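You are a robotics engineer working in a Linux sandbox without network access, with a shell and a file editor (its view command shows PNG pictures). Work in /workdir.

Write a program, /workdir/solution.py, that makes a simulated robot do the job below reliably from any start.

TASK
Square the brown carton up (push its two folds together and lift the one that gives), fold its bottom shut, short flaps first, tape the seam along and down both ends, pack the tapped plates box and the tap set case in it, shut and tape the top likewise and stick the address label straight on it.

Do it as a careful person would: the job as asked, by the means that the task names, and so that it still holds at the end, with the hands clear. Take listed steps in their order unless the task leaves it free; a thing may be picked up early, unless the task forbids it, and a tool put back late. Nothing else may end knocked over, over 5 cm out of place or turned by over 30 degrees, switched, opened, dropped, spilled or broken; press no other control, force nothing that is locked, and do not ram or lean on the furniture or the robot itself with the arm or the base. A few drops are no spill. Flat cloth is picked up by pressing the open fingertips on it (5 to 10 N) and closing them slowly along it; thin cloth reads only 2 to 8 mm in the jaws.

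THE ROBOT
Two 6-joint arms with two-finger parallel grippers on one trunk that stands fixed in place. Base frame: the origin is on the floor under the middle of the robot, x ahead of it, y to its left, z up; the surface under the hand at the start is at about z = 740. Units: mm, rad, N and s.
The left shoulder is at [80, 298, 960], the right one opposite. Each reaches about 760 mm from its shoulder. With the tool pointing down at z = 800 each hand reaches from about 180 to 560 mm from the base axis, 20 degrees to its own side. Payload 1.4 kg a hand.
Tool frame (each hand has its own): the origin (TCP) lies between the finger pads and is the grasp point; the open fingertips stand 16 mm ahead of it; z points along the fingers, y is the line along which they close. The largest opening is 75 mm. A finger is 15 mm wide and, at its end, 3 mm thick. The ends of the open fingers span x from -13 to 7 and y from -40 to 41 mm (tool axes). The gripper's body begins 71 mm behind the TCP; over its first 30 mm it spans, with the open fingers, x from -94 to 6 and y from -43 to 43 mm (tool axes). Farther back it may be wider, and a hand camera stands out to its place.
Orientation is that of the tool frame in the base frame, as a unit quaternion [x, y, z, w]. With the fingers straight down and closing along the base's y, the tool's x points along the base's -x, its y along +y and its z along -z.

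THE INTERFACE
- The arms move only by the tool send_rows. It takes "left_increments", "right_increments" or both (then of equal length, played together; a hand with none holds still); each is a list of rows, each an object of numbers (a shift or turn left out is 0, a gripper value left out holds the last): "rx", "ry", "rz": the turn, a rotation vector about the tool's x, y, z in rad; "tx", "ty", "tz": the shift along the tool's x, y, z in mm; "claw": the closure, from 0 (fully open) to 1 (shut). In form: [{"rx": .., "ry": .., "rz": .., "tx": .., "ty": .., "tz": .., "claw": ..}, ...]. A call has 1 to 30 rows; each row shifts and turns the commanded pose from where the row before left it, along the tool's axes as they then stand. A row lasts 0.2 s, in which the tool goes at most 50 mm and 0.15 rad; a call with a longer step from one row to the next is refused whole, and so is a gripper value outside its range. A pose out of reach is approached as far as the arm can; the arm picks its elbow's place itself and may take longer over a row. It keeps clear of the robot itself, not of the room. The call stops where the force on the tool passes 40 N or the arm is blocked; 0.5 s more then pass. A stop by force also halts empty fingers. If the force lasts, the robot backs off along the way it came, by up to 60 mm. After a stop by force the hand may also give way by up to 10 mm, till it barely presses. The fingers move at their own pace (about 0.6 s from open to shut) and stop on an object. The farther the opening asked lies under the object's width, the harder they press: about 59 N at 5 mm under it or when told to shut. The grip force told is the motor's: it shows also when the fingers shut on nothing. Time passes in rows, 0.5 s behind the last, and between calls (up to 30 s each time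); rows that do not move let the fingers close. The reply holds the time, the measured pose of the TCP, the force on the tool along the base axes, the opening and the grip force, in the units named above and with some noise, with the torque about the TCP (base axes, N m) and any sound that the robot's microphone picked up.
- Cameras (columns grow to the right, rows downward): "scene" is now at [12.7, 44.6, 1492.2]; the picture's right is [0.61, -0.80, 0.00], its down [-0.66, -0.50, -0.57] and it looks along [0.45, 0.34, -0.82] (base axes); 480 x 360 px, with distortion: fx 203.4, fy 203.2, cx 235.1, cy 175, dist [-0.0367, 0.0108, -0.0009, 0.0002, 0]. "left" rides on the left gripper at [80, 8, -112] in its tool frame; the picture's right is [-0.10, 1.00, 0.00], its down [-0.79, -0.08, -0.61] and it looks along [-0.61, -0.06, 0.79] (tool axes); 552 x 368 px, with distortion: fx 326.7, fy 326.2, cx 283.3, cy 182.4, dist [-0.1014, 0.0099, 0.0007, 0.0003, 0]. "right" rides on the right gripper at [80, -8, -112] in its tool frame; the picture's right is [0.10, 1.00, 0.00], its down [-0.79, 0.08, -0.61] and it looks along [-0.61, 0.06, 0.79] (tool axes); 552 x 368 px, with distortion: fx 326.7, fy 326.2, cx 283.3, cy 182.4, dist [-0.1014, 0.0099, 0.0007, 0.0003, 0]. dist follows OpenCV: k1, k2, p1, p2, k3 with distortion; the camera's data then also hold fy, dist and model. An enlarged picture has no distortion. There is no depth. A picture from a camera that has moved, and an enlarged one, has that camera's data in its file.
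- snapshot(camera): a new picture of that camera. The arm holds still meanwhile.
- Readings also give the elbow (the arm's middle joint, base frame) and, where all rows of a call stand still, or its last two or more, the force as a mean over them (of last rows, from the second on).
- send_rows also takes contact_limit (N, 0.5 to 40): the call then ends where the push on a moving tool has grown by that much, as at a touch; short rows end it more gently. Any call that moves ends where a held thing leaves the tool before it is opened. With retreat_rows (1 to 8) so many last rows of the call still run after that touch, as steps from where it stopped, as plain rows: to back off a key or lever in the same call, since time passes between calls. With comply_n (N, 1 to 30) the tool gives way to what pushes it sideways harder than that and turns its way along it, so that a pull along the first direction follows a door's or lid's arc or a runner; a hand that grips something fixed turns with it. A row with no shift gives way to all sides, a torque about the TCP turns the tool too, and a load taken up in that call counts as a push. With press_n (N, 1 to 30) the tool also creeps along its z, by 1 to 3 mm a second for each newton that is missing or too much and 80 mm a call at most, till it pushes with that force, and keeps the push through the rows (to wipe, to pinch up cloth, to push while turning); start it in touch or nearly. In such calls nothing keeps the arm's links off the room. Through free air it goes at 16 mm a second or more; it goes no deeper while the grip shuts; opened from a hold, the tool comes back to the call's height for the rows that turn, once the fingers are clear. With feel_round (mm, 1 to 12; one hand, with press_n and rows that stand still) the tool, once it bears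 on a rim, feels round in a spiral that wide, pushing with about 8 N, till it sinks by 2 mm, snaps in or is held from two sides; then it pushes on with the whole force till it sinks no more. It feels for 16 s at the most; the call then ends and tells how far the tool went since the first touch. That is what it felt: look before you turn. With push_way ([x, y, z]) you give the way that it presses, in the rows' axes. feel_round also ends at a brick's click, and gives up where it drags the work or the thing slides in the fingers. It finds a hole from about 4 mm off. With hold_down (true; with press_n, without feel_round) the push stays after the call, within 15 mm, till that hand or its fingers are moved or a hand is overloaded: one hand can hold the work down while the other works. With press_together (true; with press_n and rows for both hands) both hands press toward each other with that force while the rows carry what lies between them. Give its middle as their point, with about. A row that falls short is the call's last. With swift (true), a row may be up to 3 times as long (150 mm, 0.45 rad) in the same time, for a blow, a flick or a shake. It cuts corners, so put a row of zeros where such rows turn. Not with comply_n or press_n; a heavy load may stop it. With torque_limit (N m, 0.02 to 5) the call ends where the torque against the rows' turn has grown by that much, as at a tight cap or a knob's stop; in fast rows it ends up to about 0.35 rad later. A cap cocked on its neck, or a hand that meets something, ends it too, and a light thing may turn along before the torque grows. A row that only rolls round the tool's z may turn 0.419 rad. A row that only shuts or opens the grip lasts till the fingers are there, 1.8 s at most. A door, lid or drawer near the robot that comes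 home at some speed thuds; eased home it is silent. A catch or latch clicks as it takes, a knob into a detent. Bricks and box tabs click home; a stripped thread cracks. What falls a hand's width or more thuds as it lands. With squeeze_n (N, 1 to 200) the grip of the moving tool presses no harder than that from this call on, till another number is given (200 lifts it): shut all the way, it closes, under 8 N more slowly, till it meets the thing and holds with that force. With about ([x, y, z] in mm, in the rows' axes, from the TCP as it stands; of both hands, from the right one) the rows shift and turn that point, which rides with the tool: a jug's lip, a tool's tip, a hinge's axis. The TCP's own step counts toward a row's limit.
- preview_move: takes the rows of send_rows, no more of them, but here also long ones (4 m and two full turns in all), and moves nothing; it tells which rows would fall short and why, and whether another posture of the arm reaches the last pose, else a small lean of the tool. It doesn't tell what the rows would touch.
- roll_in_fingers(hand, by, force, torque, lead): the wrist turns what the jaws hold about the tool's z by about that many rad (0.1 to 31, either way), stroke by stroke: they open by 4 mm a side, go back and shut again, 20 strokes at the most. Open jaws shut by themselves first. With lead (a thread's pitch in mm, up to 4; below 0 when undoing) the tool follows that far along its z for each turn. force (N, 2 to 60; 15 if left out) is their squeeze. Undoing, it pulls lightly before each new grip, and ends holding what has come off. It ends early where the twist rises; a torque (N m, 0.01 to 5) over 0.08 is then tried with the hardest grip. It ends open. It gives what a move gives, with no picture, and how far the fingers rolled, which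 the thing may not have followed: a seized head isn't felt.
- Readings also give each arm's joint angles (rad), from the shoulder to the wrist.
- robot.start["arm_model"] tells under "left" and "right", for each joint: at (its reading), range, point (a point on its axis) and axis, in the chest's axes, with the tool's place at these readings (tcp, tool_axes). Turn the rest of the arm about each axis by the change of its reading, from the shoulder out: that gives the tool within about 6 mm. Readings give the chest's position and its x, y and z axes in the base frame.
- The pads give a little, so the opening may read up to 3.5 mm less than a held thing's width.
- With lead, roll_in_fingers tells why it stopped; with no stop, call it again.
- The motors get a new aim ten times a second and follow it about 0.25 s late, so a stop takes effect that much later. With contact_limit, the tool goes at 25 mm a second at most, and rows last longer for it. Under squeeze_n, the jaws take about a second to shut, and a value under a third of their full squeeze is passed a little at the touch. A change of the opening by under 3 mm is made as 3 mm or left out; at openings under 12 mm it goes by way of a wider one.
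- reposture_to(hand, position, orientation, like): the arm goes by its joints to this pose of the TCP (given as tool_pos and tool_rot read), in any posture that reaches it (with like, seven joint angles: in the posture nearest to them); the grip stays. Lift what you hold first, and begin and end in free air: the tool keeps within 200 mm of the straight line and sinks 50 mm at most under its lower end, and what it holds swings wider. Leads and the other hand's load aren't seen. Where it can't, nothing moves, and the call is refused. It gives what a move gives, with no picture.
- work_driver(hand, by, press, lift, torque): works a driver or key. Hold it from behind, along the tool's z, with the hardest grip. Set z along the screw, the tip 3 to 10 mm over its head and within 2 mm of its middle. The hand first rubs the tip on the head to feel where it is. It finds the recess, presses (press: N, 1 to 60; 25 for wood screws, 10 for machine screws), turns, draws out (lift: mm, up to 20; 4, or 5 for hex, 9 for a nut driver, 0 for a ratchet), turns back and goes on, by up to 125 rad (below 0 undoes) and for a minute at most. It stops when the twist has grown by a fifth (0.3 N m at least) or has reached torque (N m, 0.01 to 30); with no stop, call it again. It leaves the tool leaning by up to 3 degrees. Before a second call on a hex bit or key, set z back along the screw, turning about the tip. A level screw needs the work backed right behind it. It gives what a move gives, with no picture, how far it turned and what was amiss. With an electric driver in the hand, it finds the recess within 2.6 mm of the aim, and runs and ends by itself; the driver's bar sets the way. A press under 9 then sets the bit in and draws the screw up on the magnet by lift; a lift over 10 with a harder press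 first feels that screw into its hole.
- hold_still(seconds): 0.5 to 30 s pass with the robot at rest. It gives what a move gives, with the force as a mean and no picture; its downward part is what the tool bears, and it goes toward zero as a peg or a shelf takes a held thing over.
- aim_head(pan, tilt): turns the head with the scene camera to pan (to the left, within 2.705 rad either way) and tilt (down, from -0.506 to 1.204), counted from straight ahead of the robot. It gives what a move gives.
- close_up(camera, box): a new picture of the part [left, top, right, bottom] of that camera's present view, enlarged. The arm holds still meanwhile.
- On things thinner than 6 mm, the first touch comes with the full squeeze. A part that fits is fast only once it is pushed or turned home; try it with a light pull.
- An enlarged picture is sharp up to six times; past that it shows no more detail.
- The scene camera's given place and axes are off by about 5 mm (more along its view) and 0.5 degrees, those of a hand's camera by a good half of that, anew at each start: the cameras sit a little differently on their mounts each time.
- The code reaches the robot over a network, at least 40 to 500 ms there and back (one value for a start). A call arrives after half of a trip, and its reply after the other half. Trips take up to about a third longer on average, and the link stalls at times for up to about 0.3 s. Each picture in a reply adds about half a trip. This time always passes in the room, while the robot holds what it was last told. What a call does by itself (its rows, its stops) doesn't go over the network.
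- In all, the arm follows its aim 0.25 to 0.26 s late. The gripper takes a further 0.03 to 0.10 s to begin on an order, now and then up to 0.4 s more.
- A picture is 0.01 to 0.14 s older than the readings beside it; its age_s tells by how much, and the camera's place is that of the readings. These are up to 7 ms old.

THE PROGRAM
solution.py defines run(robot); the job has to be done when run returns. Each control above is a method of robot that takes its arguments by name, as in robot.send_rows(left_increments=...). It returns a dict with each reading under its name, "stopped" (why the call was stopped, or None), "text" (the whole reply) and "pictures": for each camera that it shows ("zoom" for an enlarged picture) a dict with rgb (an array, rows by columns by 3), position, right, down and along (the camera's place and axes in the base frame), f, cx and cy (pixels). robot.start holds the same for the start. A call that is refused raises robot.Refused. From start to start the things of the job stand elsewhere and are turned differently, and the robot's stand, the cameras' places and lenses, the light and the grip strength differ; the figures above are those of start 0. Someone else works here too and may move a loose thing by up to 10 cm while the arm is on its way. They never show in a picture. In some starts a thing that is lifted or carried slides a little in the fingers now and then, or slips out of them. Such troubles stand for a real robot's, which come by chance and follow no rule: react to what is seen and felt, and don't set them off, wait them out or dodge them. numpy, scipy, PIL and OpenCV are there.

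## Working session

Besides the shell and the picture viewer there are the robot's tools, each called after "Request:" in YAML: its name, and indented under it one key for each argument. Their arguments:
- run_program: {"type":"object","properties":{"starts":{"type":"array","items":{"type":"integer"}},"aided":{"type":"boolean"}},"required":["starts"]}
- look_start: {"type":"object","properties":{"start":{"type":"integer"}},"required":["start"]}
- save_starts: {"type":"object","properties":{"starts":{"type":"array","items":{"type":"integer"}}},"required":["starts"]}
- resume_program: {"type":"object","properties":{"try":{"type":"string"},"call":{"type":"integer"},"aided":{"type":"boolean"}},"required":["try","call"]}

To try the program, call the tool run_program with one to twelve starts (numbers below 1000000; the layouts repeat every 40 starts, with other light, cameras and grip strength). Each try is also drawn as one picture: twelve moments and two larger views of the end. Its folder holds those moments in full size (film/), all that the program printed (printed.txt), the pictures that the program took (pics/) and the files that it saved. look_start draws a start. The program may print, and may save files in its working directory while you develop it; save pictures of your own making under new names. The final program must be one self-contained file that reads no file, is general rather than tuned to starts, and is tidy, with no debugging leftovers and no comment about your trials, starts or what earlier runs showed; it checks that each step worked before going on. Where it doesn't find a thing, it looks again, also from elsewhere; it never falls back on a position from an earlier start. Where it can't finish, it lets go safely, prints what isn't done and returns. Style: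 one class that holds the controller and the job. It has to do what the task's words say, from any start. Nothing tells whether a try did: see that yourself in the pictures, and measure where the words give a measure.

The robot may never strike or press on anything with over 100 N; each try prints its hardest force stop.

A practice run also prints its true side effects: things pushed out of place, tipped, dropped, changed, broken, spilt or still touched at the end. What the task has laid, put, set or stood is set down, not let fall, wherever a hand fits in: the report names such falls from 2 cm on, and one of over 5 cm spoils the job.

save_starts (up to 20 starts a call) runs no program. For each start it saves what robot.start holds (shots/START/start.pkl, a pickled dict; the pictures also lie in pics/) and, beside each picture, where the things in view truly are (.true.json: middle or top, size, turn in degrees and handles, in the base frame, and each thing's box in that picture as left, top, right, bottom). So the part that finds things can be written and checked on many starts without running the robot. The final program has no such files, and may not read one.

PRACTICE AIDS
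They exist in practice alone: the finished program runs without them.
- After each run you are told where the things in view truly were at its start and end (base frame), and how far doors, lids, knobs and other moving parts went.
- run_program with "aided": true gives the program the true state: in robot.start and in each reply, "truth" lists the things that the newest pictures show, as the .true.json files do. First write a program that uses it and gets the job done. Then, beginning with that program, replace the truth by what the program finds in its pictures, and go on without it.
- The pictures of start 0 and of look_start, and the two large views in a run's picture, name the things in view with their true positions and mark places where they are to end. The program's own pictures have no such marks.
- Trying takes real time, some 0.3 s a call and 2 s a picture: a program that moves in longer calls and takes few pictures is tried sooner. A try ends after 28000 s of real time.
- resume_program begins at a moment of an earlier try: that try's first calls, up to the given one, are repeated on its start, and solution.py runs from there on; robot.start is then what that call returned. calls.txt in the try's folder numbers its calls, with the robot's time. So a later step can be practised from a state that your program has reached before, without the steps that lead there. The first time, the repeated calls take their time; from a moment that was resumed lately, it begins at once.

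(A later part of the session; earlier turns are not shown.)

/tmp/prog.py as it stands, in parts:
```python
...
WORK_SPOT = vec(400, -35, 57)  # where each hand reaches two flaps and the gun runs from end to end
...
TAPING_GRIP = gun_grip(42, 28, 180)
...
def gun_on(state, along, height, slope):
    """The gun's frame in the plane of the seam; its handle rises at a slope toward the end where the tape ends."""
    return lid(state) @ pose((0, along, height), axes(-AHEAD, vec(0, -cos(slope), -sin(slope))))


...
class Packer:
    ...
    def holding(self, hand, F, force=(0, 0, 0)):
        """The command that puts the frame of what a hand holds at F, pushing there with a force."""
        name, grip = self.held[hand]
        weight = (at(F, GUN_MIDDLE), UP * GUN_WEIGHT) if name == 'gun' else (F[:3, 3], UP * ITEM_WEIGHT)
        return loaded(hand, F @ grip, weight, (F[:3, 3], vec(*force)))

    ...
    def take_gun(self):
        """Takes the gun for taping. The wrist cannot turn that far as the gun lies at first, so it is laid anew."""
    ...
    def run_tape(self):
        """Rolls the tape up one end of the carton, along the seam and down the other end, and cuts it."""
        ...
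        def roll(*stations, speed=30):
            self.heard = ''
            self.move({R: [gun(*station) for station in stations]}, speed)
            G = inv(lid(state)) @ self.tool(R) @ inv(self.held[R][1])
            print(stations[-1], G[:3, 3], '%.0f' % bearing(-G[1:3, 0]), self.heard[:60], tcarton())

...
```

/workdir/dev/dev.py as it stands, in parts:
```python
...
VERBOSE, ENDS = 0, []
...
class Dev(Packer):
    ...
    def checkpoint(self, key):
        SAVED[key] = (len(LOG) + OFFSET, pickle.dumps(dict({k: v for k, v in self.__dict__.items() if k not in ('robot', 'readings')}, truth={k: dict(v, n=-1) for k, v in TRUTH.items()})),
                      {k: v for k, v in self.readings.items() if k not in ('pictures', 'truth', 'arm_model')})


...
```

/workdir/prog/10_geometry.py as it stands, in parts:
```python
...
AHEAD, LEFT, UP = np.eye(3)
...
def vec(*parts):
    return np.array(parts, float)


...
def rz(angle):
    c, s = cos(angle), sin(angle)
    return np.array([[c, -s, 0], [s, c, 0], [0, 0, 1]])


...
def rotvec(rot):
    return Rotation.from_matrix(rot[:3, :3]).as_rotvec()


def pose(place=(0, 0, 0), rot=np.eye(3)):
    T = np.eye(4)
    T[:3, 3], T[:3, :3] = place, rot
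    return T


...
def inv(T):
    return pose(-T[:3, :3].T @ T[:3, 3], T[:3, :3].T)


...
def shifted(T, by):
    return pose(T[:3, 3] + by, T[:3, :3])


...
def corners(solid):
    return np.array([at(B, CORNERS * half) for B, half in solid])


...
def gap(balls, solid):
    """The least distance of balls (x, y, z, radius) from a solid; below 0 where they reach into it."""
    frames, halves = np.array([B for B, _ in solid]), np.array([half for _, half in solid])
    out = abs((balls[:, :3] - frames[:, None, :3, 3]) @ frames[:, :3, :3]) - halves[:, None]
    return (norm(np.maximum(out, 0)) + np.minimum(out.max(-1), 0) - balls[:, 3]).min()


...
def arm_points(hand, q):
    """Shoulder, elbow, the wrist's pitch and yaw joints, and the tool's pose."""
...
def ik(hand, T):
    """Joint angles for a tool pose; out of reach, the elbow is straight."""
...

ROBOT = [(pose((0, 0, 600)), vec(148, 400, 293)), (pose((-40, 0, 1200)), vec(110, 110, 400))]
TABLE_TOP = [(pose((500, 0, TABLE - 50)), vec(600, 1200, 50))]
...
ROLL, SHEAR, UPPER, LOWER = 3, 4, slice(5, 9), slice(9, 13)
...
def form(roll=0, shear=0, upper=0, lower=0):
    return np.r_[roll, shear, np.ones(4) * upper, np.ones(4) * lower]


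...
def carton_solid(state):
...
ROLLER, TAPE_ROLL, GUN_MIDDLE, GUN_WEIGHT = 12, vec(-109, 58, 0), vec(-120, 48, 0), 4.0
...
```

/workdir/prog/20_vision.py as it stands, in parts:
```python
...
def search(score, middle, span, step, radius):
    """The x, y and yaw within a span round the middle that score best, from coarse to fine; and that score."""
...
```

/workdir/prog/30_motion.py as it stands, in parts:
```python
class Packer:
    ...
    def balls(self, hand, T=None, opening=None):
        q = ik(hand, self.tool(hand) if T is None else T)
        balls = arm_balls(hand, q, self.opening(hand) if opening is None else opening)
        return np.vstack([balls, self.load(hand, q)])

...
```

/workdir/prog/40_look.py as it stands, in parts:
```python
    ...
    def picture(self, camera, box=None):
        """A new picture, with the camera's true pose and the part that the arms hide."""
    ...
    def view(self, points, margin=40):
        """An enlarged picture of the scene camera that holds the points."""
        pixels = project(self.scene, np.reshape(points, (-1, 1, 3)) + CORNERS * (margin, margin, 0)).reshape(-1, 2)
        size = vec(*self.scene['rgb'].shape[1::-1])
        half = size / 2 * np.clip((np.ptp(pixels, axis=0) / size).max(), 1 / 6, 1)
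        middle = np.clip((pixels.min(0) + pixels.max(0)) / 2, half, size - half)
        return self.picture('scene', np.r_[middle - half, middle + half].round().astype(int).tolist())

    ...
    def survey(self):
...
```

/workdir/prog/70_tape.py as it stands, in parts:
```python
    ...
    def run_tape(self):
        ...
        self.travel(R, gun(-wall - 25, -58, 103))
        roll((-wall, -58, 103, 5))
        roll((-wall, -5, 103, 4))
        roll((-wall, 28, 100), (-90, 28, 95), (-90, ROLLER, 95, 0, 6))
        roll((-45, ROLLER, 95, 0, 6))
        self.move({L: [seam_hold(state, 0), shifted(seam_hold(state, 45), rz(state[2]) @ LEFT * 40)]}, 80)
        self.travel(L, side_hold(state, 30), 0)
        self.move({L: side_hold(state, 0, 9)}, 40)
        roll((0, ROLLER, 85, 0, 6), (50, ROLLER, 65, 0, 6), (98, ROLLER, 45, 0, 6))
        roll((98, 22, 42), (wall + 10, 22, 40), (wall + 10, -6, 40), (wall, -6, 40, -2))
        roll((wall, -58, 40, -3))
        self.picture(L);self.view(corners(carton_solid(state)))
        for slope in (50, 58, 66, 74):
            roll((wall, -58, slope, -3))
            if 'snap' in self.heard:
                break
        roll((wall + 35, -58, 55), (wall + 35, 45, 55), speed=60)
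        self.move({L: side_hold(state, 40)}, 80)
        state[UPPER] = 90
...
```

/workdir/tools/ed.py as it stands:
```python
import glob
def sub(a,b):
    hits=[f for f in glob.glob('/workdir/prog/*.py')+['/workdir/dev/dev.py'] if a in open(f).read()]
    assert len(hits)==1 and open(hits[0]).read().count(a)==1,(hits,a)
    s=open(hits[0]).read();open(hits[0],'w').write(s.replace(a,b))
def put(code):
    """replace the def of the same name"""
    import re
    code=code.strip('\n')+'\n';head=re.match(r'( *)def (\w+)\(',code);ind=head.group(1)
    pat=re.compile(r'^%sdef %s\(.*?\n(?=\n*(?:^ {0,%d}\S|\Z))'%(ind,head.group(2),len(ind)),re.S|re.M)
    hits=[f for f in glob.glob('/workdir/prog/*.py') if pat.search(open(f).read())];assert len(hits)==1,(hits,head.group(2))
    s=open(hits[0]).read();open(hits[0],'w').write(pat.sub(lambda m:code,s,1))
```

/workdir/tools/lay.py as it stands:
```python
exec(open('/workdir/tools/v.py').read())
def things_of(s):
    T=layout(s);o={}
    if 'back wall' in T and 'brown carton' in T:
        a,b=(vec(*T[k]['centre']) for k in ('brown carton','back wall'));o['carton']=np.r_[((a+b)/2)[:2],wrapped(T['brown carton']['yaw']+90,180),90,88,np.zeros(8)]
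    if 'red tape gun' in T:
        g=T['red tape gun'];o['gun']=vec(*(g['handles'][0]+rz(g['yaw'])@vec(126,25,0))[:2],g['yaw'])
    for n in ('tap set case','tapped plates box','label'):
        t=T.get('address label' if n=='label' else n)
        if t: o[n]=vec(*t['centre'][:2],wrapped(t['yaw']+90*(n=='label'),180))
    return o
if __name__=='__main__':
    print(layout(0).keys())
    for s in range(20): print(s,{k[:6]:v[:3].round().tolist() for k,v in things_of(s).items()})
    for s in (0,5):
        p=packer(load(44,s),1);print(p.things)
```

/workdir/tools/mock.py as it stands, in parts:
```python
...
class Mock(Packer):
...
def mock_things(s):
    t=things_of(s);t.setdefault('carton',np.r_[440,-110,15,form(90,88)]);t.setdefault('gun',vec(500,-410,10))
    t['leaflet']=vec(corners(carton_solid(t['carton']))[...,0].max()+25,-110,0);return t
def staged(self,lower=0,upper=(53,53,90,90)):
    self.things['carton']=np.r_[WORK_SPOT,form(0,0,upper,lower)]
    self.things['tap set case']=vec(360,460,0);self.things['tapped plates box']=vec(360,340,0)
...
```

```bash
cd /workdir && cat runs/030_start19/printed.txt | cut -c1-150 | sed -n 2,16p; python3 - <<'EOF'
exec(open('/workdir/tools/mock.py').read())
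m=Mock(mock_things(15));m.staged(90);m.held[R]='gun',TAPING_GRIP;st=m.things['carton']
for s in ((98,12,45),(126,22,40),(116,-6,40,-2),(116,-58,40,-3),(116,-58,47,-3),(150,45,55)):
    T=m.holding(R,gun_on(st,*s[:3]),rz(57)@(0,(s+(0,))[3],0));B=m.balls(R,T,22)
    print(s,[round(gap(B,[b])) for b in ROBOT],arm_points(R,ik(R,T))[2:4],np.degrees(ik(R,T)).round())
EOF
```

```text
#4 over s 131.0 e 3.9 z -6.2 a 64.9 Fd -0.1 Fz -3.2 [0.11, 0.18, -0.01] [359.0, -71.0, 856.0]
#5 wall s 121.8 e 6.0 z -6.9 a 65.5 Fd 3.3 Fz -4.3 [0.46, 0.61, -0.07] [359.0, -72.0, 856.0]
  #7  ['heard: snap, rip, snap']
#7 down s 121.9 e 13.6 z -21.1 a 65.7 Fd 3.0 Fz -0.2 [0.2, 0.53, -0.05] [359.0, -72.0, 856.0]
#8 down s 119.0 e 34.3 z -23.1 a 64.7 Fd 6.5 Fz 5.6 [0.17, 0.74, -0.1] [359.0, -72.0, 856.0]
  #10  ['heard: rip, snap']
#10 tilt s 117.8 e 28.1 z -30.7 a 57.2 Fd 5.4 Fz 1.7 [0.49, 0.44, 0.12] [361.0, -75.0, 856.0]
  #11  ['heard: rip, snap']
#11 tilt s 118.1 e 23.3 z -34.4 a 51.5 Fd 2.7 Fz -0.5 [0.63, 0.07, 0.31] [361.0, -76.0, 856.0]
  #12  ['heard: rip']
#12 tilt s 118.7 e 8.1 z -52.5 a 47.2 Fd 3.4 Fz -3.6 [0.69, 0.74, 0.1] [361.0, -76.0, 856.0]
#13 tilt s 118.8 e 7.2 z -54.5 a 42.3 Fd 6.1 Fz -3.8 [0.61, 0.78, -0.08] [361.0, -76.0, 856.0]
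#14 off s 152.0 e 6.0 z -55.2 a 55.0 Fd 0.7 Fz -4.1 [0.21, 0.18, -0.02] [361.0, -76.0, 856.0]
  #16  ['heard: snap']
#16 up s 150.0 e 6.4 z 59.8 a 64.7 Fd 0.3 Fz -4.6 [0.19, 0.14, 0.02] [361.0, -76.0, 856.0]
(98, 12, 45) [90, -37] (array([  81.1,  -43.8, 1128. ]), array([  86.6,   22.8, 1096.1])) [ 85.   1. 125. -11. -47. -30.]
(126, 22, 40) [83, -69] (array([  48.5,  -16.1, 1122.6]), array([  45.9,   48.9, 1087.4])) [ 92.   7. 120.  -8. -55. -30.]
(116, -6, 40, -2) [67, -62] (array([  56.3,  -22. , 1092.9]), array([  55.4,   42.8, 1057.1])) [ 91.   9. 125. -15. -56. -34.]
(116, -58, 40, -3) [17, -61] (array([  56.7,  -21.8, 1040.2]), array([  56. ,   42.4, 1003.5])) [ 91.  16. 131. -27. -57. -35.]
(116, -58, 47, -3) [29, -42] (array([  76.2,  -37.7, 1064.9]), array([  80.2,   26.8, 1028.9])) [ 86.  10. 132. -23. -50. -30.]
(150, 45, 55) [106, -41] (array([  76.6,  -39.1, 1194.9]), array([  80.7,   25.9, 1159.8])) [ 86.  -2. 112.   8. -44. -18.]
```

```bash
cd /workdir && cat > exp/d4.py <<'EOF'
def experiment(p):
    import re
    st=np.r_[WORK_SPOT,form(0,0,90,90)];p.held[R]='gun',TAPING_GRIP
    for z in (90,20,-58):
      for dx in (0,-40):
        W=[shifted(p.holding(R,gun_on(st,126,z,a)),AHEAD*dx) for a in range(70,10,-2)]
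        P=[p.sent[R]]+W
        rows=[dict(zip(('rx','ry','rz','tx','ty','tz'),np.r_[rotvec(inv(A)@B),(inv(A)@B)[:3,3]].tolist())) for A,B in zip(P,P[1:])]
        t=p.robot.preview_move(right_increments=rows)['text'];m=re.search(r'\(row (\d+): ([^;]*)',t)
        print(z,dx,m and (72-2*int(m.group(1)),m.group(2),arm_points(R,ik(R,W[int(m.group(1))-1]))[2:4]))
    del p.held[R]
    ENDS[:]=['bottom']
    p.things['carton'][UPPER]=53,53,90,90;p.things['carton'][SHEAR]=0;p.survey()
    p.take_gun();p.checkpoint(8);p.picture(R)
    p.run_tape();p.checkpoint(9);p.view(corners(carton_solid(p.things['carton'])))
EOF
python3 - <<'EOF'
exec(open('/workdir/tools/ed.py').read())
sub("(pose((-40, 0, 1200)), vec(110, 110, 400))","(pose((-110, 0, 1200)), vec(110, 110, 400))")
sub("""(98, ROLLER, 45, 0, 6))
        roll((98, 22, 42), (wall + 10, 22, 40), (wall + 10, -6, 40), (wall, -6, 40, -2))
        roll((wall, -58, 40, -3))""","""(98, ROLLER, 50, 0, 6))
        roll((98, 22, 48), (wall + 10, 22, 48), (wall + 10, -6, 45), (wall, -6, 43, -2))
        roll((wall, -58, 43, -3))""")
EOF
./build -r 053_start0 7 exp/d4.py
```

```text
resume 053_start0 310
```

Request:
resume_program:
  try: "053_start0"
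  call: 310
  aided: true

```text
start 0: the program ran to its end; ended at 732 s after 78 calls; force stops 0; side effects: tape gun is still touched; picture: runs/054_start0/film.png
truly, at the start (base frame, mm): brown carton middle [467.0, 84.0, 742.0], turned -106.0 degrees; tapped plates box middle [304.0, 335.0, 762.0], turned 59.0 degrees; brown carton inside top [429.0, 95.0, 813.0], turned -106.0 degrees; tap set case middle [484.0, 260.0, 754.0], turned 171.0 degrees; address label middle [638.0, 216.0, 815.0], turned -59.0 degrees; brown carton back bottom flap middle [350.0, -28.0, 751.0], turned to 0.0 degrees (shut 90.0, open 0.0); brown carton back wall middle [429.0, -51.0, 751.0], turned to 178.0 degrees (shut 90.0, open 0.0); brown carton front bottom flap middle [389.0, 106.0, 742.0], turned to 0.0 degrees (shut 90.0, open 0.0); brown carton left bottom flap middle [401.0, 134.0, 748.0], turned to 0.0 degrees (shut 90.0, open 0.0); brown carton back top flap middle [507.0, -73.0, 751.0], turned to 0.0 degrees (shut 90.0, open 0.0); brown carton left wall middle [475.0, 113.0, 748.0], turned to 2.0 degrees (shut 90.0, open 0.0); thick washer middle [213.0, 501.0, 774.0], turned 0.0 degrees; brown carton front top flap middle [545.0, 61.0, 742.0], turned to 0.0 degrees (shut 90.0, open 0.0); brown carton left top flap middle [550.0, 92.0, 748.0], turned to 0.0 degrees (shut 90.0, open 0.0); jig parts board middle [183.0, 615.0, 759.0], turned 0.0 degrees; label feeder middle [660.0, 229.0, 777.0], turned -59.0 degrees
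truly, at the end (base frame, mm): brown carton middle [390.0, -108.0, 856.0], turned -27.0 degrees; tapped plates box middle [304.0, 335.0, 762.0], turned 59.0 degrees; brown carton inside top [422.0, -44.0, 896.0], turned -27.0 degrees; tap set case middle [405.0, 461.0, 754.0], turned -180.0 degrees; address label middle [638.0, 216.0, 815.0], turned -59.0 degrees; red tape gun middle [298.0, -540.0, 1552.0], turned -43.0 degrees
truly, parts that move: brown carton back bottom flap turns from 90 (shut) to 0 (open) degrees: 0 at the start, 0 to 90.4 on the way, 90.3 at the end; brown carton back wall turns from 90 (shut) to 0 (open) degrees: 178 at the start, 89.7 to 178 on the way, 92.8 at the end; brown carton front bottom flap turns from 90 (shut) to 0 (open) degrees: 0 at the start, 0 to 90.4 on the way, 90.3 at the end; brown carton left bottom flap turns from 90 (shut) to 0 (open) degrees: 0 at the start, -0.8 to 100.4 on the way, 90 at the end; brown carton back top flap turns from 90 (shut) to 0 (open) degrees: 0 at the start, -2.9 to 3.6 on the way, -0.4 at the end; brown carton left wall turns from 90 (shut) to 0 (open) degrees: 2 at the start, 2 to 90.3 on the way, 87.2 at the end; brown carton front top flap turns from 90 (shut) to 0 (open) degrees: 0 at the start, -2.2 to 6.2 on the way, 0.8 at the end; brown carton left top flap turns from 90 (shut) to 0 (open) degrees: 0 at the start, 0 to 1.3 on the way, 1.3 at the end
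90 0 (32, "the arm would meet the robot's body", (array([  28.3,   -0.8, 1157.7]), array([  21.5,   64.1, 1122.8])))
90 -40 (44, "the arm would meet the robot's body", (array([  26.9,  -22.4, 1210.7]), array([  19.5,   39.3, 1170.4])))
20 0 (32, "the arm would meet the robot's body", (array([  28.3,   -0.1, 1087.4]), array([  21.4,   64.8, 1052.5])))
20 -40 (44, "the arm would meet the robot's body", (array([  26.8,  -21.5, 1140.5]), array([  19.5,   40.1, 1100.2])))
-58 0 (32, "the arm would meet the robot's body", (array([  28.2,    0.5, 1009. ]), array([ 21.3,  65.4, 974. ])))
-58 -40 (44, "the arm would meet the robot's body", (array([  26.8,  -20.7, 1062.1]), array([  19.5,   40.9, 1021.8])))
  there? gun right True [-6.  -1.4 -0.1] 0.95 pic 16
  there? gun right True [2.9 4.7 0. ] 0.92 pic 17
  there? carton scene False [-21.9  14.2  -1.5] 0.84 pic 21
(-115.8, -58, 103, 5) [   0.1 -106.8  -56.1] 104  [422.5 -40.5 856. ] yaw 61 tilt 90 wall [87.3] [90, 90, 90, 93]
  #359 ['run_tape', 'roll', 'move']  ['heard: rip, rip']
(-115.8, -5, 103, 4) [  -1.  -109.9   -3.2] 104 rip, rip [422.5 -40.5 856. ] yaw 61 tilt 90 wall [87.3] [90, 90, 90, 93]
  #360 ['run_tape', 'roll', 'move']  ['heard: rip']
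(-90, 12, 95, 0, 6) [ -2.  -92.8  10.5] 95 rip [423.  -40.5 856. ] yaw 61 tilt 90 wall [87.3] [90, 90, 90, 93]
  #361 ['run_tape', 'roll', 'move']  ['heard: rip']
(-45, 12, 95, 0, 6) [  2.8 -61.7  11.6] 92 rip [423.  -40.5 856. ] yaw 61 tilt 90 wall [87.3] [90, 90, 90, 93]
  #366 ['run_tape', 'roll', 'move']  ['heard: rip, rip, rip, rip, rip']
  #367 ['run_tape', 'roll', 'move']  ['heard: rip, rip, rip']
(98, 12, 50, 0, 6) [-1.8 91.4 13.7] 49 rip, rip, rip, rip, riprip, rip, rip [421.5 -43.5 856. ] yaw 61 tilt 90 wall [87.2] [90, 90, 90, 93]
(115.8, -6, 43, -2) [  0.4 116.3  -7.2] 43  [421.  -44.5 856. ] yaw 62 tilt 90 wall [87.2] [90, 90, 90, 93]
(115.8, -58, 43, -3) [  0.9 114.6 -56.9] 43  [422.5 -46.  856. ] yaw 62 tilt 90 wall [87.2] [90, 90, 90, 93]
  #372 ['run_tape', 'roll', 'move']  ['heard: snap']
(115.8, -58, 50, -3) [  0.9 112.5 -56.2] 49 snap [424.5 -46.5 856. ] yaw 63 tilt 90 wall [87.3] [90, 90, 90, 93]
(150.8, 45, 55) [  1.7 149.1  45.6] 55  [424.5 -47.  856. ] yaw 63 tilt 90 wall [87.2] [90, 90, 90, 93]
calls 72 pics 30 cpu 6
```

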